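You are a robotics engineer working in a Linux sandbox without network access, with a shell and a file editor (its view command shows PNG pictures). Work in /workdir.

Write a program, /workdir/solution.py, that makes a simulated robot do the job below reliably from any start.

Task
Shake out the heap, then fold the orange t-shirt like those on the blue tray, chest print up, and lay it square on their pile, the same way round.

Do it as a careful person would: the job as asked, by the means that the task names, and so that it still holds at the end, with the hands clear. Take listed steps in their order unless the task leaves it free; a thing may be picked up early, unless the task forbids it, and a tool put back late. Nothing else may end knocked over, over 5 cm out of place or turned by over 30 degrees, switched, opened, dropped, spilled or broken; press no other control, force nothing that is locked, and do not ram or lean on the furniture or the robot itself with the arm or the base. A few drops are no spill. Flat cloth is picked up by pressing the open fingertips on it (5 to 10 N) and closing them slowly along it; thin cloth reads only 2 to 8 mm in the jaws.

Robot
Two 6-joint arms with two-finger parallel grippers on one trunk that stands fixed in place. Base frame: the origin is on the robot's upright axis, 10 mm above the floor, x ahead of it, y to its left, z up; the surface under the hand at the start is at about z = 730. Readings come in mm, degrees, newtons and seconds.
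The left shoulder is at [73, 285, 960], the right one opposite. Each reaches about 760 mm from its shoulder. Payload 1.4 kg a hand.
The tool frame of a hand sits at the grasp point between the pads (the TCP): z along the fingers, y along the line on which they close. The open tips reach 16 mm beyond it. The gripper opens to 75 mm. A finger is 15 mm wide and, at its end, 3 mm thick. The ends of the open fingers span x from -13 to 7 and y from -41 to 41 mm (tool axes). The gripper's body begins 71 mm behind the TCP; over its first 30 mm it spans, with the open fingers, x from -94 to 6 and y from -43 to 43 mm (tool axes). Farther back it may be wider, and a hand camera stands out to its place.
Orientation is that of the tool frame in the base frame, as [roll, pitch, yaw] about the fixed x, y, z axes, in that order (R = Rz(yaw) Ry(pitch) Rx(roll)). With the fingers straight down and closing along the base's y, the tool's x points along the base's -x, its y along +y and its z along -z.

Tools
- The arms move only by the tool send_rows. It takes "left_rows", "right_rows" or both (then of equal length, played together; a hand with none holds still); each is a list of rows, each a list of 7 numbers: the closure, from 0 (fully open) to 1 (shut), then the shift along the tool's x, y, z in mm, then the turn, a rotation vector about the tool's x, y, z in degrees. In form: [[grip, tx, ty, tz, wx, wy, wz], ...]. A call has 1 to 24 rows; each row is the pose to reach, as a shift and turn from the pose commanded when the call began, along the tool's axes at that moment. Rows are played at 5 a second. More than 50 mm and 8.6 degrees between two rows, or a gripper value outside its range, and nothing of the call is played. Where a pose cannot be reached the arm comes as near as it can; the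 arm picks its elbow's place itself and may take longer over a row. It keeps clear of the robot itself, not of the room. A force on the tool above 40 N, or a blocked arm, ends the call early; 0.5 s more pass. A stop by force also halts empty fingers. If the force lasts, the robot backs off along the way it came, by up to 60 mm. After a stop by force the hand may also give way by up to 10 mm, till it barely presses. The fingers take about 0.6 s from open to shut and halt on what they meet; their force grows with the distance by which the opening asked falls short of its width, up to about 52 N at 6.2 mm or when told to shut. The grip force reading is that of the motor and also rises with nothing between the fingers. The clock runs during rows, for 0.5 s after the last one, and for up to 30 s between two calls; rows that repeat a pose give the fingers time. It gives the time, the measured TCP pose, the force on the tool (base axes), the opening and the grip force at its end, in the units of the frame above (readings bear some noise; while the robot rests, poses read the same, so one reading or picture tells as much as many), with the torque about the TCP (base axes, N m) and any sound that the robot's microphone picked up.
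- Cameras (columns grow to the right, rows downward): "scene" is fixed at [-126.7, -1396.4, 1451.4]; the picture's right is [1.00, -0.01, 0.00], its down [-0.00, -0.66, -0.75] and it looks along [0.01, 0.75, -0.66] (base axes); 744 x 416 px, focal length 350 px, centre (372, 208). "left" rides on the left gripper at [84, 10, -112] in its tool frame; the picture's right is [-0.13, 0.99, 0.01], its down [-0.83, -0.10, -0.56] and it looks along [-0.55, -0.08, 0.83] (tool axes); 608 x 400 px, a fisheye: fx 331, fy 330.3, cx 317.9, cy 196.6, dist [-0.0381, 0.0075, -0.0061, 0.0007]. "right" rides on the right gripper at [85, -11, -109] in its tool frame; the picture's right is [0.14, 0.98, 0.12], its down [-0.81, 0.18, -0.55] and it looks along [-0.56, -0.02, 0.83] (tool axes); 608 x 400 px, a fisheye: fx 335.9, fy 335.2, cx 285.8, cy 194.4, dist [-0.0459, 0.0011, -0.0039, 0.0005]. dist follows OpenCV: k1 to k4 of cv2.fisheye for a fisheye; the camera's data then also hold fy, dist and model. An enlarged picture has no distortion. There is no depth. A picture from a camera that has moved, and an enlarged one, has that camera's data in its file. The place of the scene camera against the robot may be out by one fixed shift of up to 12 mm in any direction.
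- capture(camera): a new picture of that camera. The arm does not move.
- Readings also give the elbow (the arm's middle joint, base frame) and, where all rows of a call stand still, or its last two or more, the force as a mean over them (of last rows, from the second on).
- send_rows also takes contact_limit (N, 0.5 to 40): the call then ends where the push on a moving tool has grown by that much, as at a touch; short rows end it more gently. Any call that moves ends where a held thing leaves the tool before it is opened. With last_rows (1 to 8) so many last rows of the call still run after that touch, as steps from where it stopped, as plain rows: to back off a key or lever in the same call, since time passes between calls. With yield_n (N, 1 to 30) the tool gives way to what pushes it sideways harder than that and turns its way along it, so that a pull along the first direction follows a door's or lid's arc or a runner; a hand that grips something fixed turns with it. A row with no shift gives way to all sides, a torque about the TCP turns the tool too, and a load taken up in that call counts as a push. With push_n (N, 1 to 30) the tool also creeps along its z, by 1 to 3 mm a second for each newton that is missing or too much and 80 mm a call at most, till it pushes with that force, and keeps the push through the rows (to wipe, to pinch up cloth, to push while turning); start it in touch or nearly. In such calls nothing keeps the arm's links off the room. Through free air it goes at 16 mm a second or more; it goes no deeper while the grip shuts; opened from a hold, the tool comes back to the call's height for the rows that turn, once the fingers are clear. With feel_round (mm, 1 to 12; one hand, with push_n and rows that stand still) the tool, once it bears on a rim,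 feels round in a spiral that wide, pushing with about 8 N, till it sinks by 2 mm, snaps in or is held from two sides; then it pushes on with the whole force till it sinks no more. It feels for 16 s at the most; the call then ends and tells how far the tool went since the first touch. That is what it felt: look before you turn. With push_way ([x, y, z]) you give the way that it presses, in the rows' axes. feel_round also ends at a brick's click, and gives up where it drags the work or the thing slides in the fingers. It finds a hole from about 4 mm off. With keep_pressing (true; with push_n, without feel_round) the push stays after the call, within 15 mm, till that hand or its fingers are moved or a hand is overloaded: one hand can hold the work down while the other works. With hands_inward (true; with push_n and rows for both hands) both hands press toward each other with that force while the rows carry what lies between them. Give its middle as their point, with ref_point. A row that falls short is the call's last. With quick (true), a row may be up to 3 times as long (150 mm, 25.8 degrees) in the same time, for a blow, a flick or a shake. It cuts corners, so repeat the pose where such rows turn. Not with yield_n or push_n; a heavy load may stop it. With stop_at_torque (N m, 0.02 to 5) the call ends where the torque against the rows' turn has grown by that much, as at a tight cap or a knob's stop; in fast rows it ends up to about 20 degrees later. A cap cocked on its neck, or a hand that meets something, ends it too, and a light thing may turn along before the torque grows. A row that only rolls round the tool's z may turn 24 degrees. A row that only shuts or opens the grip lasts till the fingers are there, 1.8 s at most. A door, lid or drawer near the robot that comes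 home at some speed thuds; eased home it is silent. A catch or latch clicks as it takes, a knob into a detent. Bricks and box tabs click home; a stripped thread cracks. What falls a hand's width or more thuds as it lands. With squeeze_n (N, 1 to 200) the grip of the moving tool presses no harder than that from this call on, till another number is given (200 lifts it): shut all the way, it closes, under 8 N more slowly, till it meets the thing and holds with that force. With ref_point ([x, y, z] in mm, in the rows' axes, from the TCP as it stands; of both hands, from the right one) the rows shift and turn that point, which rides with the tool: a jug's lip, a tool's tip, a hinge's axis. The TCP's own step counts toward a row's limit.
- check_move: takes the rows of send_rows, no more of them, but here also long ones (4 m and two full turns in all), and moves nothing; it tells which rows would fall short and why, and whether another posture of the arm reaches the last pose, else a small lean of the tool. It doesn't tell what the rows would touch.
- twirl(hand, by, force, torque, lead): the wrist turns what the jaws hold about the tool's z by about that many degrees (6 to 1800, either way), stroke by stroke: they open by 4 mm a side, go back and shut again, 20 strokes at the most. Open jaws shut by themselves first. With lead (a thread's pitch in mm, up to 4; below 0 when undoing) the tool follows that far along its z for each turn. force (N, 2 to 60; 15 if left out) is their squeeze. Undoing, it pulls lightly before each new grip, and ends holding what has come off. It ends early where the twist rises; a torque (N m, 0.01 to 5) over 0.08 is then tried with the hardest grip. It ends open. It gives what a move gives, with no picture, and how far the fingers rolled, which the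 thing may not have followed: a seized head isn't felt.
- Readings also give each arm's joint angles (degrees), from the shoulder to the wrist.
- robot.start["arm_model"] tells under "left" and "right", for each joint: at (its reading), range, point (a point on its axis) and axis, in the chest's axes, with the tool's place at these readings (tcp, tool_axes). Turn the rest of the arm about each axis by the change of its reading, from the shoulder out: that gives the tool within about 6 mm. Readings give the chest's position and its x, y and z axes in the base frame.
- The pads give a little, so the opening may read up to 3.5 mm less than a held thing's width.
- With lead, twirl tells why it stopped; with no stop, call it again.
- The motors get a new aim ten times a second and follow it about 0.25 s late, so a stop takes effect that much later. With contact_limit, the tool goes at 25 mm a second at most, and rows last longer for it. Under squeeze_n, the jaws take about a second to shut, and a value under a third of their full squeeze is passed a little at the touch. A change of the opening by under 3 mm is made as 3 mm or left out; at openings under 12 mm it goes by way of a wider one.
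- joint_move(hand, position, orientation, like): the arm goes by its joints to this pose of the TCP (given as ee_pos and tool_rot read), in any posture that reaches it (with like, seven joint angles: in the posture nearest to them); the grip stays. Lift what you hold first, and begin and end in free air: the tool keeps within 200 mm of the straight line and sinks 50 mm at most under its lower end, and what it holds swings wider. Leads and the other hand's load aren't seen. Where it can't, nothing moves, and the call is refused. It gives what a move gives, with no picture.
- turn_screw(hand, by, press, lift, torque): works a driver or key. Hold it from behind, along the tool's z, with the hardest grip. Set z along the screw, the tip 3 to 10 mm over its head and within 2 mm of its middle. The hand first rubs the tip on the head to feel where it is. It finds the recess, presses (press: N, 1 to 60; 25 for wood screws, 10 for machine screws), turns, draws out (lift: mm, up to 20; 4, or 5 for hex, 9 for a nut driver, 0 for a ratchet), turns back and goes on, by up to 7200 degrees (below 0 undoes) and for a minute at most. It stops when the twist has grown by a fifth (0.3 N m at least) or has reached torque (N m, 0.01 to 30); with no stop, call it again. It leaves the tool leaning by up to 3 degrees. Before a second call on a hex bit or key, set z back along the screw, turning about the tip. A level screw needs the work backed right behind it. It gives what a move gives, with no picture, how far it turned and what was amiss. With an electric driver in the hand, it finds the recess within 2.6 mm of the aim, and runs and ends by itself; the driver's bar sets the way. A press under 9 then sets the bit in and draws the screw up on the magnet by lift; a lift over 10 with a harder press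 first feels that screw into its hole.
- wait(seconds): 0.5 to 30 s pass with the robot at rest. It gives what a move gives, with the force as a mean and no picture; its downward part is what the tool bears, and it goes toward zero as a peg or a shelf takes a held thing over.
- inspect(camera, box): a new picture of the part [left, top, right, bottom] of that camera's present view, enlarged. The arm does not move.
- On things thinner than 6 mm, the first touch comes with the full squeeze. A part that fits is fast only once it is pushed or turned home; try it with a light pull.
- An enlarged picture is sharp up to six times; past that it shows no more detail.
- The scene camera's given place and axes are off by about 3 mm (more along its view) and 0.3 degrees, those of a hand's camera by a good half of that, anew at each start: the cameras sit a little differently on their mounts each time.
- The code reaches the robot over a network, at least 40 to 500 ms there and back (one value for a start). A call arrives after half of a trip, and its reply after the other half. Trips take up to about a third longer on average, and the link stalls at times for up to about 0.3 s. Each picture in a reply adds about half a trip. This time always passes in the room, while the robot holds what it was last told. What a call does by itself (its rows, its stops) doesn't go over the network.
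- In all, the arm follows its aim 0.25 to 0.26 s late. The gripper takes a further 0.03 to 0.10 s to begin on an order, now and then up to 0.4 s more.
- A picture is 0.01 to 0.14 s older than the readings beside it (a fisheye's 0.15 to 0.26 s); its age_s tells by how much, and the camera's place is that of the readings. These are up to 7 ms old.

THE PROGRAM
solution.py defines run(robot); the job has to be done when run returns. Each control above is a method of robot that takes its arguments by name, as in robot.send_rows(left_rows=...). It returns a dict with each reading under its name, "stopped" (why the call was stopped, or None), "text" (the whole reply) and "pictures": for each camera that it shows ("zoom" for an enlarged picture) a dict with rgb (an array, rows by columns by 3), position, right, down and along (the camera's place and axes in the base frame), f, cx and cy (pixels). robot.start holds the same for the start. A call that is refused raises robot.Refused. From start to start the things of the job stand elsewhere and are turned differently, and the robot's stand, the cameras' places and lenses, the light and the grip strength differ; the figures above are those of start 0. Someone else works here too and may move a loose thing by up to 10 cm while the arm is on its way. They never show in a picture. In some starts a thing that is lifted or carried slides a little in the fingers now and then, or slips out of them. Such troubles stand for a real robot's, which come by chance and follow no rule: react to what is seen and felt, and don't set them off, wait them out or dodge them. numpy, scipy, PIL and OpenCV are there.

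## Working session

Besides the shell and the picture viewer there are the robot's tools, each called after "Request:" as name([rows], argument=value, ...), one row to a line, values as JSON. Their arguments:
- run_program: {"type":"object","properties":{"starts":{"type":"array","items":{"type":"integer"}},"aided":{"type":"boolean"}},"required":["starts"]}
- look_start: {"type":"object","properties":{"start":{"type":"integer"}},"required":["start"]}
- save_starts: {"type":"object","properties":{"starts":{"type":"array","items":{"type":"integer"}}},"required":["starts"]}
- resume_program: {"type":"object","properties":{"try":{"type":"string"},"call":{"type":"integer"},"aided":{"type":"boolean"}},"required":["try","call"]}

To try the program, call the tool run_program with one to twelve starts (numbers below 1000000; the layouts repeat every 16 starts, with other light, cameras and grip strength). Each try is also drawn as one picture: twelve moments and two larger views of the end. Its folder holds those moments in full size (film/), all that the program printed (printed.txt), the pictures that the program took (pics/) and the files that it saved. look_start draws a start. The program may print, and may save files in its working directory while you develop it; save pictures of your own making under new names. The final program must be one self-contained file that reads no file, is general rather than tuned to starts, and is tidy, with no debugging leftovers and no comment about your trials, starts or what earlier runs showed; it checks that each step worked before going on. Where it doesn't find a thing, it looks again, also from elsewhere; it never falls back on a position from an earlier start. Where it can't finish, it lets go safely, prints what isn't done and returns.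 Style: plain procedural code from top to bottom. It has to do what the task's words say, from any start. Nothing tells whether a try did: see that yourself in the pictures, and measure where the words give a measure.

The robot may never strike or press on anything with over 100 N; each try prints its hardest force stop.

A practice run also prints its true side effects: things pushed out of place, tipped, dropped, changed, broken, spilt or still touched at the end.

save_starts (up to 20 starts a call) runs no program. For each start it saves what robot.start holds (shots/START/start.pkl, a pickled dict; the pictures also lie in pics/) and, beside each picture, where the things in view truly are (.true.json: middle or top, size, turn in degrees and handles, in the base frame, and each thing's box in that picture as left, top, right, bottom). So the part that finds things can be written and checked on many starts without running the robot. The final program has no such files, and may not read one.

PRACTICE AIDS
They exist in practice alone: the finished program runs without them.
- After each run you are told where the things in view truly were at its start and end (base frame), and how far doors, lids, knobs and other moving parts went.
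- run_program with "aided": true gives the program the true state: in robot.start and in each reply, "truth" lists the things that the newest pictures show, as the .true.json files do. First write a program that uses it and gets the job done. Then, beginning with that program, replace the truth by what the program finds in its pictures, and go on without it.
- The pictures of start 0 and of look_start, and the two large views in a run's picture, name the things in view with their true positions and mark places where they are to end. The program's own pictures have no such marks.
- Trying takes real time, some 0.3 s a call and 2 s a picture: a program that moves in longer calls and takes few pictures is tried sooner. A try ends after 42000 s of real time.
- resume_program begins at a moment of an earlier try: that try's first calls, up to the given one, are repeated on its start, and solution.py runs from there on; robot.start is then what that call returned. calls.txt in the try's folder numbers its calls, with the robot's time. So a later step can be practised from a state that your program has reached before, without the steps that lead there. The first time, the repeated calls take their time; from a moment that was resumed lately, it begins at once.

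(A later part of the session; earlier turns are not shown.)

View /workdir/v/m.jpg

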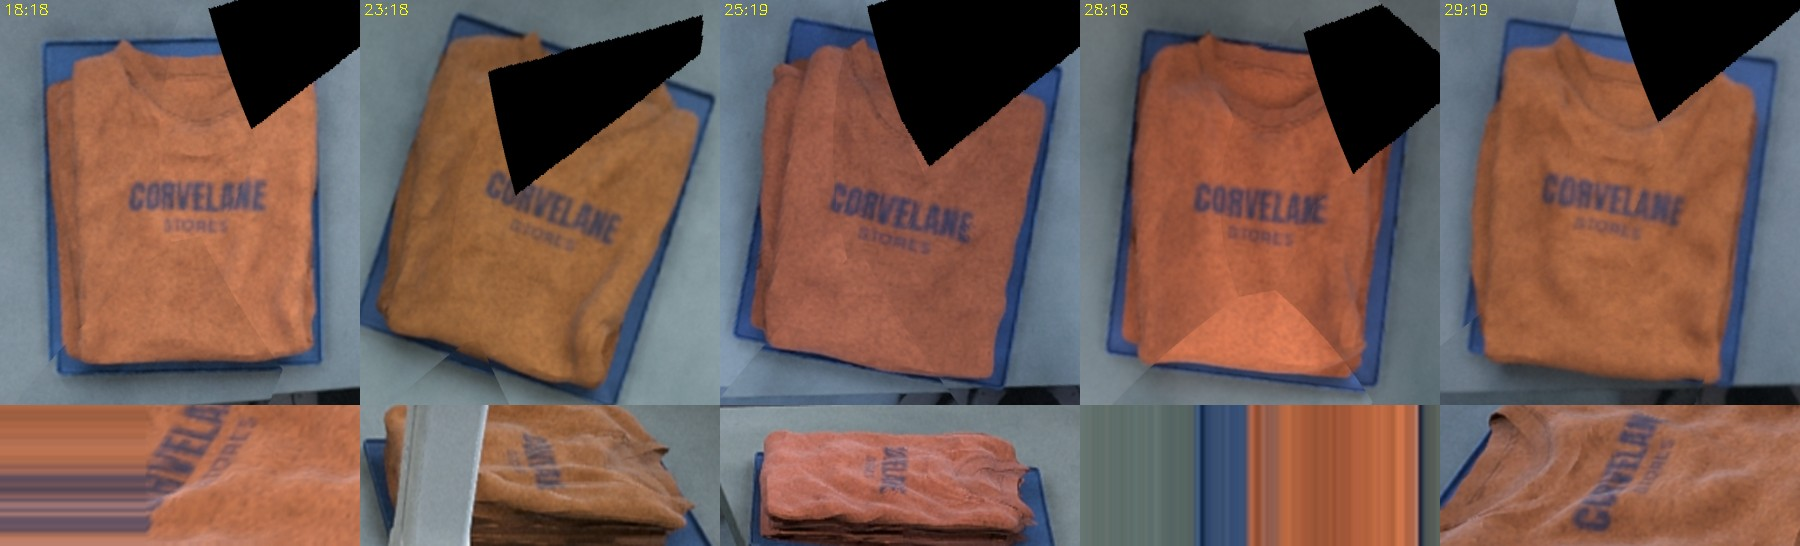

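```bash
cd /workdir && wc -l src/*.py && cat b.sh && cat src/a_arm.py src/b_see.py
```

```text
  288 src/a_arm.py
  239 src/b_see.py
  163 src/c_hand.py
  224 src/d_find.py
  121 src/dev.py
   69 src/dev2.py
    7 src/dev3.py
  136 src/e_unfold.py
  160 src/f_fold.py
  113 src/g_main.py
 1520 total
#!/bin/bash
cd /workdir; ./build.sh src/a_arm.py src/b_see.py src/c_hand.py src/d_find.py src/e_unfold.py src/f_fold.py src/dev.py src/g_main.py src/dev2.py src/dev3.py
import itertools
import re

import numpy as np
import cv2
from scipy import linalg, ndimage, optimize
from scipy.spatial.transform import Rotation

HANDS = ("left", "right")
MIRROR = np.array([-1, 1, 1, 1, -1, -1])

# Arm geometry in mm and degrees, joint stiffness in N m per radian.
FOOT = {"left": np.array([60.0, 300.0, 960.0]), "right": np.array([60.0, -300.0, 960.0])}
FEET = np.array([FOOT[hand] for hand in HANDS])
SHOULDER, UPPER, FORE, FORE_BEND, WRIST, FINGER, TCP_OFFSET = 20.0, 264.0, 252.2, 13.77, 74.1, 166.2, 44.3
Q_MIN = np.array([-140.0, -88.0, 25.0, -88.0, -88.0, -118.0])
Q_MAX = np.array([140.0, 118.0, 165.0, 88.0, 88.0, 118.0])
STIFFNESS = np.array([80.0, 80.0, 80.0, 10.0, 10.0, 10.0])
LINK_MASS = np.array([0.0, 1.3, 0.9, 0.45, 0.35, 0.6])
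TIP = np.array([3.0, 0.0, 16.0])
HAND_CORNERS = np.array([[102, 0, -95], [102, 0, -128], [-94, 60, -71], [-94, -60, -71], [6, 60, -71], [6, -60, -71]], float)
# Balls that cover the hand (place in the tool's frame, radius) and the arm (link, place across and along it, radius).
HAND_BALLS = np.array([[-3, 0, -5, 28], [-15, 0, -55, 38], [-75, 0, -80, 34], [-44, 0, -125, 34], [-44, 0, -170, 38], [86, 0, -118, 18],
                       [35, 0, -122, 14]])
ARM_BALLS = np.array([[1, -14, 39, 59], [1, -9, 142, 48], [1, -7, 225, 58], [2, -53, 21, 87], [2, -49, 85, 44], [2, -24, 141, 39],
                      [2, -8, 211, 45], [2, 4, 253, 51], [3, -65, 67, 40]])
BALL_RADII = np.r_[HAND_BALLS[:, 3], ARM_BALLS[:, 3]]
# Front, half width and top of the trunk; front, half width and underside of the head.
TRUNK, HEAD = (178.0, 490.0, 858.0), (50.0, 110.0, 1380.0)
FINGERS_DOWN = np.diag([-1.0, 1.0, -1.0])
SQUEEZE = 43.0


class Trouble(Exception):
    """A step could not be carried out as planned."""


# ---------------------------------------------------------------- geometry

def unit(v):
    v = np.asarray(v, float)
    return v / np.maximum(np.linalg.norm(v, axis=-1, keepdims=True), 1e-9)


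def length(v):
    return np.linalg.norm(v, axis=-1)


def heading(v):
    return np.degrees(np.arctan2(v[..., 1], v[..., 0]))


def direction(degrees):
    return np.stack([np.cos(np.radians(degrees)), np.sin(np.radians(degrees))], -1)


def wrap(degrees, period=360.0):
    return (degrees + period / 2) % period - period / 2


def turn(axis, degrees):
    """Rotation matrices about the axis x (0), y (1) or z (2)."""
    a = np.radians(np.asarray(degrees, float))
    i, j = (axis + 1) % 3, (axis + 2) % 3
    R = np.zeros(a.shape + (3, 3))
    R[..., axis, axis] = 1
    R[..., i, i] = R[..., j, j] = np.cos(a)
    R[..., j, i] = np.sin(a)
    R[..., i, j] = -np.sin(a)
    return R


def attitude(yaw, tilt, side):
    """Tool axes for pinching a ridge that runs toward yaw; the fingers lean along it by tilt and to its left by side."""
    return turn(2, yaw) @ turn(0, side) @ turn(1, -tilt) @ FINGERS_DOWN


def forward(hand, q):
    """TCP position, tool axes, and a point on and the direction of each joint axis."""
    A = turn(2, q[..., 0])
    upper, fore, B = (A @ turn(1, q[..., 1:last].sum(-1) - bend) for last, bend in ((2, 0), (3, FORE_BEND), (4, 0)))
    R = B @ turn(0, -q[..., 4]) @ turn(2, q[..., 5])
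    none = np.zeros(A.shape[:-1])
    links = np.stack([none, SHOULDER * A[..., 0], UPPER * upper[..., 2], FORE * fore[..., 2], WRIST * B[..., 2], none], -2)
    points = FOOT[hand] + np.cumsum(links, -2)
    axes = np.stack([A[..., 2], A[..., 1], A[..., 1], A[..., 1], -B[..., 0], R[..., 2]], -2)
    return points[..., 5, :] + R @ [TCP_OFFSET, 0, FINGER], R, points, axes


def inverse(hand, p, R):
    """Joint angles for TCP poses; beyond the arm's length the elbow's angle falls below its range."""
    w = p - R @ [TCP_OFFSET, 0, FINGER] - FOOT[hand]
    q1 = heading(w)
    local = turn(2, -q1) @ R
    q5 = np.degrees(np.arcsin(np.clip(local[..., 1, 2], -1, 1)))
    lean = wrap(np.degrees(np.arctan2(local[..., 0, 2], local[..., 2, 2])) - 110) + 110
    r = length(w[..., :2]) - SHOULDER - WRIST * np.sin(np.radians(lean))
    h = w[..., 2] - WRIST * np.cos(np.radians(lean))
    span = np.hypot(r, h)
    bend = np.arccos(np.clip((span ** 2 - UPPER ** 2 - FORE ** 2) / (2 * UPPER * FORE), -1, 1))
    q2 = np.degrees(np.arctan2(r, h) - np.arctan2(FORE * np.sin(bend), UPPER + FORE * np.cos(bend)))
    q3 = np.degrees(bend) + FORE_BEND
    q6 = heading((turn(0, q5) @ turn(1, -lean) @ local)[..., :, 0])
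    return np.stack([q1, q2, q3 - np.maximum(span - UPPER - FORE, 0), lean - q2 - q3, q5, q6], -1)


def gravity_torque(R, points, axes):
    middles = np.array([points[0], points[1:3].mean(0), points[2:4].mean(0), points[4] + 40 * axes[4],
                        points[4] + 30 * R[:, 2], points[4] + R @ [5, 0, 85]])
    weights = np.outer(LINK_MASS, [0, 0, -9.81e-3])
    moments = np.cross(middles[None] - points[:, None], weights[None]) * np.triu(np.ones((6, 6)))[..., None]
    return (moments.sum(1) * axes).sum(1)


def joint_error(errors, torque):
    """True minus read joint angles: offsets, sag under gravity, and play in the wrist."""
    return errors[:6] + errors[6:12] * torque + np.eye(6)[4] * errors[12] * np.tanh(torque[4] / 0.05)


def foot_turn(errors):
    return turn(0, errors[16]) @ turn(1, errors[17])


def true_pose(rig, hand, q):
    """Where the fingertips and the tool's axes truly are when the motors read q."""
    errors = rig["errors"][hand]
    p, R = forward(hand, q + joint_error(errors, gravity_torque(*forward(hand, q)[1:])))[:2]
    T = foot_turn(errors)
    return FOOT[hand] + errors[13:16] + T @ (p + R @ TIP - FOOT[hand]), T @ R


def true_joints(rig, hand, tip, R):
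    errors = rig["errors"][hand]
    T = foot_turn(errors)
    return inverse(hand, (tip - R @ TIP - FOOT[hand] - errors[13:16]) @ T + FOOT[hand], T.T @ R)


def motor_joints(rig, hand, tip, R, force=(0.0, 0.0, 0.0)):
    """The angles to command so that the fingertips are at tip and exert this force."""
    q = true_joints(rig, hand, np.asarray(tip, float), R)
    q[2] = max(q[2], FORE_BEND)
    p, R, points, axes = forward(hand, q)
    torque = np.cross(axes, p + R @ TIP - points) @ force / 1000
    q = q - joint_error(rig["errors"][hand], gravity_torque(R, points, axes)) + np.degrees(torque / STIFFNESS)
    q[1:4] += max(Q_MIN[2] + 0.5 - q[2], 0) * np.array([-0.5, 1, -0.5])
    return np.clip(q, Q_MIN + 0.5, Q_MAX - 0.5)


def reach(rig, hand, points):
    """The level distance from the arm's foot."""
    return length(points[..., :2] - FOOT[hand][:2] - rig["errors"][hand][13:15])


def arm_balls(hand, q):
    p, R, points, axes = forward(hand, q)
    along = unit(np.diff(points, axis=-2))[..., ARM_BALLS[:, 0], :]
    arm = points[..., ARM_BALLS[:, 0], :] + ARM_BALLS[:, 1:2] * np.cross(axes[..., 1:2, :], along) + ARM_BALLS[:, 2:3] * along
    return np.concatenate([p[..., None, :] + HAND_BALLS[:, :3] @ np.swapaxes(R, -1, -2), arm], -2)


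def gaps_between_arms(left_balls, right_balls):
    return (length(left_balls[..., None, :] - right_balls[..., None, :, :]) - BALL_RADII).min(-1) - BALL_RADII


def arm_gap(left_q, right_q):
    return gaps_between_arms(arm_balls("left", left_q), arm_balls("right", right_q)).min()


def margins(rig, hands, tips, angles):
    """The distances to the joints' limits (degrees), and to the end of the reach, the table and the robot itself (mm)."""
    found, balls = [], []
    for i, hand in enumerate(hands):
        tip, R = tips[..., i, :], attitude(*np.moveaxis(angles[..., i, :], -1, 0))
        q = true_joints(rig, hand, tip, R)
        balls.append(arm_balls(hand, q))
        bend = q[..., 2:3] - FORE_BEND
        slack = UPPER + FORE - np.sqrt(UPPER ** 2 + FORE ** 2 + 2 * UPPER * FORE * np.cos(np.radians(bend)))
        q = q - rig["errors"][hand][:6]
        x, y, z = np.moveaxis(tip[..., None] + R @ (HAND_CORNERS - TIP).T, -2, 0)
        found += [np.where(bend > 0, slack, bend) - 2, np.delete(q - Q_MIN, 2, -1), Q_MAX - q, z - rig["table_z"] - 5,
                  np.max([x - TRUNK[0], np.abs(y) - TRUNK[1], z - TRUNK[2]], 0)]
        x, y, z = np.moveaxis(balls[-1], -1, 0)
        found += [(np.max([x - HEAD[0], np.abs(y) - HEAD[1], HEAD[2] - z], 0) - BALL_RADII) / 2,
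                  (np.max([x - TRUNK[0], np.abs(y) - TRUNK[1], z - TRUNK[2]], 0) - BALL_RADII)[..., 3:] / 2]
    if len(hands) == 2:
        found.append(gaps_between_arms(*balls) / 5)
    return np.concatenate(found, -1)


# ---------------------------------------------------------------- moving

def read_pose(reply, hand):
    R = Rotation.from_euler("xyz", reply[hand + "_tool_rot"], degrees=True).as_matrix()
    return np.array(reply[hand + "_ee_pos"], float), R


def read_joints(rig, hand):
    return inverse(hand, *read_pose(rig["reply"], hand))


def fingertips(rig, hand):
    return true_pose(rig, hand, read_joints(rig, hand))[0]


def hold_still(rig):
    """Commands both hands to where they are, so that later rows start from a known pose."""
    for hand in HANDS:
        reply = rig["reply"]
        rig["aim"][hand] = np.r_[read_joints(rig, hand), rig["aim"][hand][6]]
        try:
            rig["reply"] = rig["robot"].joint_move(hand=hand, position=list(reply[hand + "_ee_pos"]),
                                                   orientation=list(reply[hand + "_tool_rot"]), like=list(reply[hand + "_joint angles"]))
        except rig["robot"].Refused:
            pass


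def step_size(hand, a, b):
    """The step between two sets of joint angles, as a share of the longest ordinary row."""
    (pa, Ra), (pb, Rb) = forward(hand, a)[:2], forward(hand, b)[:2]
    return max(length(pa - pb) / 49, np.degrees(Rotation.from_matrix(Ra.T @ Rb).magnitude()) / 8.4, np.abs(a - b).max() / 15)


def play(rig, plans):
    """Plays rows of six joint angles and a closure, for one hand or both."""
    count = max(len(plan) for plan in plans.values())
    plans = {hand: np.array([rig["aim"][hand], *plan, *[plan[-1]] * (count - len(plan))]) for hand, plan in plans.items()}
    sizes = [max(step_size(hand, plan[i], plan[i + 1]) for hand, plan in plans.items()) for i in range(count)]
    times = []
    for i in range(count):
        parts = 2 if len(plans) == 2 and sizes[i] > 0.4 and arm_gap(plans["left"][i + 1], plans["right"][i]) < 8 else 1
        while any(step_size(hand, a, b) > 2.95 for hand, plan in plans.items() for a, b in itertools.pairwise(np.linspace(*plan[i:i + 2], parts + 1))):
            parts += 1
        times += list(np.linspace(i, i + 1, parts + 1)[1:])
    for first in range(0, len(times), 24):
        rows = {}
        for hand, plan in plans.items():
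            p0, R0 = forward(hand, rig["aim"][hand])[:2]
            rows[hand + "_rows"] = []
            for row in np.stack([np.interp(times[first:first + 24], range(count + 1), column) for column in plan.T], 1):
                p, R = forward(hand, row)[:2]
                spin = Rotation.from_matrix(R0.T @ R).as_rotvec(degrees=True)
                rows[hand + "_rows"].append(np.r_[np.clip(row[6], 0, 1), (p - p0) @ R0, spin].tolist())
                rig["aim"][hand] = row
        reply = rig["reply"] = rig["robot"].send_rows(quick=bool(max(sizes) > 1), squeeze_n=SQUEEZE, **rows)
        shortfalls = [float(mm) for mm in re.findall(r"short by ([\d.]+) mm", reply["text"])]
        if reply["stopped"] or max(shortfalls, default=0) > 15:
            for hand in plans:
                width = reply[hand + "_grip_width"]
                rig["aim"][hand][6] = 1 if width < 20 else 1 - width / 75
            hold_still(rig)
            raise Trouble(f"a move ended early ({reply['stopped'] or 'it fell short'})")


def joint_path(hand, start, goal, pace=1.6):
    steps = np.linspace(start[:6], goal[:6], 9)
    count = int(8 * max(step_size(hand, a, b) for a, b in zip(steps, steps[1:])) / pace) + 1
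    count = max(count, int(np.abs(goal[:6] - start[:6]).max() / 20) + 1)
    return [np.r_[q, goal[6]] for q in np.linspace(start[:6], goal[:6], count + 1)[1:]]


def go(rig, goals, rest=0):
    """Moves the joints straight to their goals (six angles and a closure for each hand)."""
    plans = {hand: joint_path(hand, rig["aim"][hand], np.asarray(goal, float)) for hand, goal in goals.items()}
    play(rig, {hand: plan + plan[-1:] * rest for hand, plan in plans.items()})


def plan_attitudes(rig, hands, path, wish, firmness, stiffness):
    """Yaw, tilt and side along a path that keep all margins, change smoothly and stay near the wish; and their cost."""
    count = 3 * len(hands)
    steps = np.kron(np.diff(np.eye(len(path)), axis=0), np.eye(count))
    twists = np.kron(np.eye(len(path))[5:-4] - np.eye(len(path))[4], np.diag([stiffness, stiffness, 0] * len(hands)))
    smooth, pull = 0.03 * steps.T @ steps, np.diag(firmness.ravel() ** 2) + twists.T @ twists
    nudges = np.eye(count + 1, count, -1).reshape(count + 1, 1, -1, 3) * 0.3
    angles, outward = wish.copy(), path - [FOOT[hand] for hand in hands]
    leans = np.arange(0.0, 140, 5)
    wrists = np.stack([-outward[..., 2], length(outward[..., :2])], -1)[..., None, :] - (WRIST + FINGER) * direction(leans)
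    needed = leans[np.argmin(np.maximum(length(wrists), 510), -1)][..., None]
    angles[:6, :, 0] += wrap(heading(outward[4]) - wish[4, :, 0]) * np.minimum(needed[4, :, 0] / 40, 1) * (firmness[4, :, 2] > 1)
    angles[..., 1:] = np.where(needed > 0, needed * direction(heading(outward) - angles[..., 0]), wish[..., 1:])
    for stride in np.geomspace(25, 1, 22):
        lacks = 2 * np.logaddexp(0, (6 - margins(rig, hands, path, angles + nudges)) / 2)
        J = np.moveaxis(lacks[1:] - lacks[0], 0, 1) / 0.3
        slope = pull @ (angles - wish).ravel() + smooth @ angles.ravel() + (J @ lacks[0][..., None]).ravel()
        curvature = pull + 0.003 * np.eye(len(pull)) + smooth + linalg.block_diag(*(J @ np.swapaxes(J, 1, 2)))
        step = np.linalg.solve(curvature, -slope).reshape(angles.shape)
        angles += step / np.maximum(length(step) / stride, 1)[..., None]
    off = (angles - wish).ravel()
    return angles, off @ pull @ off + angles.ravel() @ smooth @ angles.ravel() + (lacks[0] ** 2).sum()


# ---------------------------------------------------------------- cameras

# Postures of the right arm for looking; the left arm takes their mirror images.
SURVEY = np.array([[0, -10, 88, 85, 0, 0], [0, 0, 65, 86, -20, -100], [15, 15, 50, 86, 10, -100], [-10, 25, 50, 80, 0, -90],
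                   [15, 35, 55, 80, 0, -45], [10, 40, 50, 50, 10, -20], [-20, 15, 90, 60, 0, 30], [-20, 15, 50, 86, 0, 90],
                   [5, 15, 50, 86, 0, 100], [0, 0, 65, 86, 20, 100]], float)
# The view from above: x at its top, y at its left, mm a pixel, rows and columns.
MAP_X, MAP_Y, MAP_MM, MAP_SHAPE = 1100.0, 720.0, 2.0, (520, 740)
# Expected size of an arm's errors: joint offsets, sag, play, shift and lean of its foot, turn and shift of its camera.
ARM_GUESS = np.r_[np.zeros(6), 0, 0.06, 0.03, 0.35, 0, 0, 0.2, 0, 0, 0, 0, -0.4, np.zeros(6)]
ARM_SPREAD = np.r_[0.5, 0.6, 0.6, 3, 2, 2.5, 0.01, 0.05, 0.05, 0.5, 0.7, 0.01, 0.3, 14, 8, 5, 0.3, 0.4, 0.2, 0.2, 0.2, 2, 2, 2]


def project(cam, points):
    """Pixels of points in the base frame."""
    d = np.asarray(points, float) - cam["position"]
    x, y, z = d @ cam["right"], d @ cam["down"], d @ cam["along"]
    if cam.get("model") == "fisheye":
        r = np.hypot(x, y) + 1e-9
        t = np.minimum(np.arctan2(r, z), 1.5)
        scale = t * np.polyval([*cam["dist"][::-1], 1], t * t) / r
    else:
        scale = 1 / np.maximum(z, 1e-3)
    return np.stack([cam["cx"] + cam["f"] * x * scale, cam["cy"] + cam.get("fy", cam["f"]) * y * scale], -1)


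def sample(image, pixels, how=cv2.INTER_LINEAR):
    return cv2.remap(image, np.clip(pixels, -9, 9999).astype(np.float32), None, how)


def orangeness(rgb):
    level = rgb.astype(np.float32) + 4
    rest = level[..., 1:].mean(-1)
    return (level[..., 0] - rest) / (level[..., 0] + rest)


def take_view(rig, hand, box=None):
    """A picture of a hand's camera, with the arm's posture and the pixels that its shut fingers leave free."""
    if box is None:
        cam = rig["robot"].capture(camera=hand)["pictures"][hand]
    else:
        cam = rig["robot"].inspect(camera=hand, box=[int(v) for v in box])["pictures"]["zoom"]
    p, R = read_pose(rig["reply"], hand)
    free = np.ones(cam["rgb"].shape[:2], np.uint8)
    for part in ([[8, -5, 22], [8, 5, 22], [8, 38, -71], [8, -38, -71]], [[10, -62, -62], [10, 62, -62], [10, 62, -150], [10, -62, -150]]):
        corners = p + np.array(part, float) @ R.T
        rim = np.vstack([np.linspace(a, b, 12) for a, b in zip(corners, np.roll(corners, -1, 0))])
        cv2.fillPoly(free, [np.clip(project(cam, rim), -9999, 9999).astype(np.int32)], 0)
    if box is None:
        v, u = np.indices(free.shape)
        free[np.hypot(u - cam["cx"], v - cam["cy"]) > 0.98 * cam["f"]] = 0
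    free[[0, 1, -2, -1]] = free[:, [0, 1, -2, -1]] = 0
    q = read_joints(rig, hand)
    return {"hand": hand, "cam": cam, "q": q, "read": (p, R), "torque": gravity_torque(*forward(hand, q)[1:]), "free": free}


def true_camera(view, errors):
    """The camera's data corrected for the arm's errors."""
    hand, cam, (p0, R0) = view["hand"], dict(view["cam"]), view["read"]
    p, R = forward(hand, view["q"] + joint_error(errors, view["torque"]))[:2]
    T = foot_turn(errors)
    cam["turn"] = T @ R @ turn(0, errors[18]) @ turn(1, errors[19]) @ turn(2, errors[20]) @ R0.T
    cam["position"] = FOOT[hand] + errors[13:16] + T @ (p - FOOT[hand] + R @ ((cam["position"] - p0) @ R0 + errors[21:24]))
    for axis in ("right", "down", "along"):
        cam[axis] = cam["turn"] @ cam[axis]
    return cam


def to_map(xy):
    xy = np.asarray(xy, float)
    return np.stack([MAP_Y - xy[..., 1], MAP_X - xy[..., 0]], -1) / MAP_MM


def from_map(pixels):
    pixels = np.asarray(pixels, float) * MAP_MM
    return np.stack([MAP_X - pixels[..., 1], MAP_Y - pixels[..., 0]], -1)


def at_height(xy, z):
    xy = np.asarray(xy, float)[..., :2]
    return np.concatenate([xy, np.broadcast_to(z, xy.shape[:-1])[..., None]], -1)


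MAP_POINTS = from_map(np.stack(np.indices(MAP_SHAPE)[::-1], -1))


def map_polygon(corners):
    return cv2.fillPoly(np.zeros(MAP_SHAPE, np.uint8), [np.round(to_map(corners)).astype(np.int32)], 1) > 0


def grow(mask, mm):
    """Widens a mask of the view from above by so many mm, or narrows it."""
    if mm < 0:
        return ~grow(~mask, -mm)
    return cv2.distanceTransform((~mask).astype(np.uint8), cv2.DIST_L2, 5) <= mm / MAP_MM


def largest_blob(mask):
    labels, count = ndimage.label(mask)
    return labels == 1 + np.argmax(np.bincount(labels.ravel(), minlength=2)[1:]) if count else mask


# ---------------------------------------------------------------- calibration on the table's and the tray's edges

def room_corners(room):
    near, far, right, left, yaw, z, _, tray_x, tray_y, tray_yaw, tray_width, tray_length, rim = room
    table = np.array([[near, right, z], [near, left, z], [far, left, z], [far, right, z]]) @ turn(2, yaw).T
    tray = np.array([[-1, -1, 0], [-1, 1, 0], [1, 1, 0], [1, -1, 0]]) * [tray_length / 2, tray_width / 2, 0]
    return table, tray @ turn(2, tray_yaw).T + [tray_x, tray_y, z + rim]


def room_lines(room):
    """The table's three free edges, the foot and top of its upstand, and the tray's four rims."""
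    table, tray = room_corners(room)
    ends = np.vstack([table, table + [0, 0, room[6]], tray])
    return ends[[[0, 1], [1, 2], [3, 0], [2, 3], [6, 7], [8, 9], [9, 10], [10, 11], [11, 8]]]


def find_line(view, cam, kind, ends, window):
    """Two viewing rays on the straight edge that lies within so many pixels of where it is expected."""
    first, last = unit(ends - cam["position"])
    normal = unit(np.cross(last, first))
    span = np.arccos(first @ last)
    angles = np.arange(0.06 * span, 0.94 * span, 1 / cam["f"])
    along = np.outer(np.cos(angles), first) + np.outer(np.sin(angles), np.cross(first, normal))
    if len(along) < 45:
        return None
    seen = np.flatnonzero(sample(view["free"], project(cam, cam["position"] + along)[None], cv2.INTER_NEAREST))
    if len(seen) < 45:
        return None
    along = along[seen[0]:seen[-1] + 1]
    bins = min(24, len(along) // 8)
    along = along[:len(along) // bins * bins]
    across = np.arange(-window - 2, window + 3)
    pixels = project(cam, cam["position"] + along + across[:, None, None] / cam["f"] * normal)
    usable = sample(view["free" if kind > 4 else "bare"], pixels, cv2.INTER_NEAREST)
    slope = (np.gradient(sample(view["log"], pixels), axis=0) * usable[..., None]).reshape(len(across), bins, -1, 3).mean(2)
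    if kind < 3:
        edge = np.sqrt(slope.mean(-1) ** 2 + 4 * slope.var(-1)) / 0.02
    elif kind < 5:
        edge = slope.mean(-1) / (0.1 if kind == 4 else -0.1)
    else:
        outside = np.roll(sample(view["bare"], pixels, cv2.INTER_NEAREST), -3, 0).reshape(len(across), bins, -1).mean(2)
        edge = slope @ [10, 14, -20] * outside
    edge = np.maximum(edge, 0) / (1 + np.abs(edge))
    shifts = np.arange(-window, window + 0.01, max(0.25, window / 30))
    shares = (np.arange(bins) + 0.5) / bins
    score = sum(np.interp(shifts[:, None] * (1 - s) + shifts * s, across, edge[:, j]) for j, s in enumerate(shares))
    score *= len(along) / len(seen) / bins
    i, j = np.unravel_index(np.argmax(score * (1 - 0.15 * (shifts[:, None] ** 2 + shifts ** 2) / max(window, 12) ** 2)), score.shape)
    if score[i, j] < 0.2:
        return None
    return unit(along[[0, -1]] + np.outer(shifts[[i, j]] / cam["f"], normal)) @ cam["turn"]


def line_misses(values, found):
    """How far, in pixels, the edges found lie from those of the model, and how far the model moves the hands."""
    lines, misses = room_lines(values[:13]), []
    errors = dict(zip(HANDS, values[13:].reshape(2, -1)))
    for view, kinds, rays in found:
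        cam = true_camera(view, errors[view["hand"]])
        normals = unit(np.cross(lines[kinds, 0] - cam["position"], lines[kinds, 1] - cam["position"]))
        misses.append(cam["f"] * (rays @ cam["turn"].T * normals).sum(1))
    upright = np.array([0.0, 0, 100, 80, 0, 0])
    for hand in HANDS:
        p, R = forward(hand, upright)[:2]
        misses.append((true_pose({"errors": errors}, hand, upright)[0] - p - R @ TIP) / 7)
    return np.concatenate(misses)


def find_tray(views, z):
    """Middle, yaw, width and length of the blue rim round something orange, or None."""
    guesses = []
    for view in views:
        pixels = project(view["cam"], at_height(MAP_POINTS, z + 10))
        rgb, free = sample(view["cam"]["rgb"], pixels), sample(view["free"], pixels, cv2.INTER_NEAREST) > 0
        level = np.log(cv2.blur(rgb, (3, 3)) + 6.0)
        blueness, cloth = level @ [-0.6, -0.4, 1.0], orangeness(rgb) > 0.2
        near_cloth = grow(cloth, 70) & ~cloth & free
        if near_cloth.sum() < 500:
            continue
        blue = (blueness > np.percentile(blueness[near_cloth], 30) + 0.3) & grow(cloth, 45) & free & ~cloth
        labels, _ = ndimage.label(grow(grow(grow(blue | cloth, 6), -24), 18))
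        votes = np.bincount(labels[blue], minlength=2)[1:]
        blob = labels == 1 + np.argmax(votes)
        if votes.max() < 300:
            continue
        middle, sides, angle = cv2.minAreaRect(MAP_POINTS[blob].astype(np.float32))
        yaw = wrap(angle + (0 if sides[0] > sides[1] else 90), 180)
        hidden = (grow(blob, 12) & ~blob & ~free).sum() / max((grow(blob, 12) & ~blob).sum(), 1)
        if hidden < 0.3 and 1.1 < max(sides) / min(sides) < 1.5 and length(view["cam"]["position"][:2] - middle) < 450:
            guesses.append([*middle, yaw, min(sides), max(sides)])
    return np.median(guesses, 0) if guesses else None


def calibrate(rig, views):
    """Fits the table, the tray and both arms' errors to the edges in the views; tells whether they fit."""
    tray = find_tray(views, 735.0)
    if tray is None:
        return False
    for view in views:
        view["log"] = np.log(cv2.GaussianBlur(view["cam"]["rgb"].astype(np.float32), (0, 0), 0.7) + 25)
        view["bare"] = view["free"] * cv2.erode((orangeness(view["cam"]["rgb"]) < 0.15).astype(np.uint8), np.ones((5, 5)))
    guess = np.r_[240, 1045, -600, 600, 0, 735, 70, tray, 10, ARM_GUESS, ARM_GUESS]
    spread = np.r_[30, 30, 30, 30, 5, 15, 10, 30, 30, 5, 20, 20, 2, ARM_SPREAD, ARM_SPREAD]
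    values = guess.copy()
    for window in (45, 40, 30, 16, 8, 5, 3):
        found = []
        for view in views:
            cam = true_camera(view, values[13:].reshape(2, -1)[HANDS.index(view["hand"])])
            lines = [(kind, find_line(view, cam, kind, ends, window)) for kind, ends in enumerate(room_lines(values[:13]))]
            lines = [line for line in lines if line[1] is not None]
            if lines:
                found.append((view, np.repeat([kind for kind, _ in lines], 2), np.vstack([rays for _, rays in lines])))
        misses = line_misses(values, found)
        J = np.stack([(line_misses(values + 0.01 * nudge, found) - misses) / 0.01 for nudge in np.diag(spread)], 1)
        step = np.zeros(len(values))
        for _ in range(15):
            weights = np.r_[1 / (max(window / 8, 0.6) ** 2 + (misses + J @ step)[:-6] ** 2), np.ones(6)]
            step = np.linalg.solve(J.T * weights @ J + np.eye(len(values)), -J.T @ (weights * misses) - (values - guess) / spread)
        values += step * spread
    misses = np.abs(line_misses(values, found))
    rig["errors"] = dict(zip(HANDS, values[13:].reshape(2, -1)))
    rig.update(room=values[:13], table=room_corners(values[:13])[0][:, :2], tray=np.r_[values[7:10], 1], table_z=values[5], table_yaw=values[4])
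    return (misses < 1).sum() > 6 * len(views)


def survey(rig):
    """Looks at the table from many postures and calibrates on it."""
    for nudge in (0, 8, -8):
        views = []
        for q in SURVEY + [-abs(nudge), 0, 0, 0, nudge, 0]:
            go(rig, {"left": np.r_[q * MIRROR, 1], "right": np.r_[q, 1]}, rest=1)
            views += [take_view(rig, hand) for hand in HANDS]
        if calibrate(rig, views):
            return views
    raise Trouble("the table and the blue tray were not found")
```

```bash
cd /workdir && cat src/c_hand.py
```

```text
# ---------------------------------------------------------------- looking at the table

OVERVIEW = np.array([[15, 25, 42, 86, -30, -95], [0, 25, 42, 86, 42, 95], [-15, 25, 42, 86, 10, 95], [-15, -5, 70, 86, 0, 95]], float)
PARKED = np.array([-15.0, -15, 70, 86, 0, 60])


def from_above(rig, views, height):
    """The views joined at this height over the table, and where they all show orange cloth."""
    points = at_height(MAP_POINTS, rig["table_z"] + height)
    rgb, best = np.zeros(MAP_SHAPE + (3,), np.uint8), np.zeros(MAP_SHAPE)
    bare = np.zeros(MAP_SHAPE, bool)
    for view in views:
        cam = true_camera(view, rig["errors"][view["hand"]])
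        pixels = project(cam, points)
        free = sample(view["free"], pixels, cv2.INTER_NEAREST) > 0
        picture = sample(cam["rgb"], pixels)
        worth = free * (cam["position"][2] - points[..., 2]) / length(points - cam["position"])
        rgb[worth > best] = picture[worth > best]
        best = np.maximum(best, worth)
        bare |= free & ~grow((orangeness(cv2.blur(picture, (2, 2))) > 0.2) | ~free, 8)
    return rgb, ndimage.binary_fill_holes(orangeness(rgb) > 0.2) & ndimage.binary_fill_holes(~bare & (best > 0))


def look(rig):
    """Raises both hands, takes their pictures of the table (from other places after a miss), and finds the tray in them."""
    views = []
    for q in OVERVIEW + rig["misses"] % 3 * np.array([-4, -5, 6, 0, 0, 0]):
        travel(rig, {"left": np.r_[q * MIRROR, 1], "right": np.r_[q, 1]}, rest=1)
        views += [take_view(rig, hand) for hand in HANDS]
    locate_tray(rig, views)
    return views


# ---------------------------------------------------------------- handling cloth

def route(*legs):
    """Rows along a start and further corner points, each of these with its longest step in mm."""
    rows = [np.asarray(legs[0], float)]
    for goal, step in legs[1:]:
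        rows += list(np.linspace(rows[-1], goal, int(length(goal - rows[-1]).max() / step) + 2)[1:])
    return np.array(rows)


def up(heights):
    return np.asarray(heights, float)[..., None, None] * [0, 0, 1.0]


def on_table(rig, depth, along, height=0.0):
    """Points so far from the table's near edge, along it to the left, and above the cloth on it."""
    points = np.stack(np.broadcast_arrays(rig["room"][0] + np.asarray(depth), along, rig["table_z"] + 3 + np.asarray(height)), -1)
    return points @ turn(2, rig["table_yaw"]).T


def table_coordinates(rig, points):
    return points[..., :2] @ turn(2, rig["table_yaw"])[:2, :2] - [rig["room"][0], 0]


def way_up(rig, hands, spots):
    """Four rows that lead up from spots near the table, the last ones toward the middle of the arm's reach."""
    if spots[:, 2].min() > rig["table_z"] + 170:
        return np.array([spots] * 4)
    outward = spots[:, :2] - [FOOT[hand][:2] for hand in hands]
    inward = at_height(unit(outward) * np.clip((450 - length(outward)) / 200, -1, 1)[:, None], 0)
    return spots + up([20, 55, 110, 170]) + np.array([0, 0, 10, 30])[:, None, None] * inward


def plan_carry(rig, hands, path, ridges, leans=0.0, held=None, grip_firmness=0.3, sweeps=(0.0, 0.0), stiffness=0.0, either_way=True):
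    """Attitudes along a path [row, hand, xyz] from the pinch to the release, with the ways there and away.
    The ridges of cloth should run toward the given headings, and the fingers lean by leans (degrees toward x and y).
    The hands come down beside their spots by sweeps."""
    ends = np.pad(np.arange(len(path)), 4, mode="edge")
    ridges, leans = np.broadcast_to(ridges, path.shape[:2])[ends], np.broadcast_to(leans, path.shape[:2] + (2,))[ends]
    path = np.vstack([way_up(rig, hands, path[0] + at_height(sweeps, 0))[::-1], path, way_up(rig, hands, path[-1])])
    weights = np.ones(path.shape) * [0.06, 0.04, 0.03 + 0.3 * stiffness]
    weights[3:5] = [grip_firmness, 0.08, 3.0] if held is None else 1.0
    outward = heading(path[4] - [FOOT[hand] for hand in hands]) if held is None else held[:, 0]
    offsets = wrap(ridges[0] - outward, 180 if either_way else 360)
    choices = [[a] if held is not None or abs(a) < 50 or not either_way else [a, a - 180 * np.sign(a)] for a in offsets]
    plans = []
    for choice in itertools.product(*choices):
        yaws = ridges - ridges[0] + outward + choice
        wish = np.stack([yaws, (leans * direction(yaws)).sum(-1), (leans * direction(yaws + 90)).sum(-1)], -1)
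        if held is not None:
            wish[:5] = held
        plans.append(plan_attitudes(rig, hands, path, wish, weights, stiffness))
    angles = min(plans, key=lambda plan: plan[1])[0]
    room = margins(rig, hands, path, angles).min(-1)
    if room.min() < -28 or (held is None and room[4] < -8):
        raise Trouble("the hands cannot go the way that is needed")
    return {"hands": hands, "path": path, "angles": angles}


def follow(rig, plan, rows, closures=1.0, shifts=0.0, forces=0.0):
    """Plays these rows of a plan."""
    path, axes = plan["path"][rows] + shifts, attitude(*np.moveaxis(plan["angles"][rows], -1, 0))
    closures, forces = np.broadcast_to(closures, len(path)), np.broadcast_to(forces, path.shape)
    play(rig, {hand: [np.r_[motor_joints(rig, hand, path[k, i], axes[k, i], forces[k, i]), closures[k]] for k in range(len(path))]
               for i, hand in enumerate(plan["hands"])})


def travel(rig, goals, rest=0):
    """Takes both arms to their goals through free air, by way of the parked postures where they would meet."""
    parked = {"left": np.r_[PARKED * MIRROR, 1], "right": np.r_[PARKED, 1]}
    goals = {**parked, **goals}
    ways = [[goals], [{**goals, "left": parked["left"]}, goals], [{**goals, "right": parked["right"]}, goals],
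            [{**rig["aim"], "left": parked["left"]}, parked, goals], [{**rig["aim"], "right": parked["right"]}, parked, goals]]
    gaps = [min(arm_gap(*(np.linspace(a[hand], b[hand], 22)[1:-1] for hand in HANDS)) for a, b in zip([rig["aim"]] + way, way)) for way in ways]
    for stop in ways[np.argmax(np.minimum(gaps, 20))]:
        go(rig, stop, rest)


def approach(rig, plan, closure):
    travel(rig, {hand: np.r_[motor_joints(rig, hand, plan["path"][0, i], attitude(*plan["angles"][0, i])), closure]
                 for i, hand in enumerate(plan["hands"])})


def holds(rig, hand):
    return rig["aim"][hand][6] == 1 and rig["reply"][hand + "_grip_width"] > 0.8


def pinch(rig, plan, opening=50.0, force=7.0, rows=4):
    """Presses the open fingertips on the cloth and closes them along it.
    Where a hand comes down beside its spot, one finger pins the cloth and the other sweeps all its layers up against it."""
    closure = 1 - opening / 75
    approach(rig, plan, closure)
    pushes = force * np.r_[np.zeros(5), 0.3, 0.65, 1, np.linspace(1.2, 0.85, rows), 0.85]
    closures = np.r_[np.full(7, closure), np.linspace(closure, 0.8, rows + 1), 1]
    shares = np.r_[np.ones(4), np.linspace(1, 0, rows + 1), 0][:, None, None]
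    closing = {key: np.vstack([plan[key][1:4], plan[key][4] + shares * (plan[key][3] - plan[key][4]) * used])
               for key, used in (("path", [1, 1, 0]), ("angles", 1))}
    closing["path"][3] += up(7)
    follow(rig, {**plan, **closing}, slice(None), closures, forces=up(-pushes))
    if not all(holds(rig, hand) for hand in plan["hands"]):
        raise Trouble("the fingers caught nothing")


def set_down(rig, plan, first=5, opening=36.0, strokes=0):
    """Follows the rest of a plan, lets go so many strokes before its end and lifts the hands clear."""
    last = len(plan["path"]) - 5 - strokes
    rows = [*range(first, last + 1), last]
    follow(rig, plan, rows + [last, *range(last, len(plan["path"]))], [1] * len(rows) + [1 - opening / 75] * (6 + strokes))


def let_go_safely(rig):
    """Opens the hands; cloth that is in the air is first lowered onto the free part of the table."""
    for tries_left in (2, 1, 0):
        try:
            heights = {hand: fingertips(rig, hand)[2] - rig["table_z"] for hand in HANDS}
            bearer = [hand for hand in HANDS if holds(rig, hand) and heights[hand] > 40 and tries_left][-1:]
            go(rig, {hand: np.r_[rig["aim"][hand][:6], 1 if hand in bearer else 0.55] for hand in HANDS}, rest=1)
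            apart = 20 * (arm_gap(rig["aim"]["left"], rig["aim"]["right"]) < 80)
            go(rig, {hand: rig["aim"][hand] + [side * apart, -20 * (heights[hand] < 250), 0, 0, 0, 0, 0] for hand, side in zip(HANDS, (1, -1))})
            if bearer:
                along = -40 if bearer == ["left"] else -300
                path = route(on_table(rig, 150, [along], 640), (on_table(rig, 280, [0.3 * along - 110], 90), 70))
                plan = plan_carry(rig, bearer, path, heading(path - FOOT[bearer[0]]), grip_firmness=0.06)
                approach(rig, plan, 1)
                set_down(rig, plan, 4)
            return
        except Trouble as trouble:
            print("While letting go:", trouble)
```

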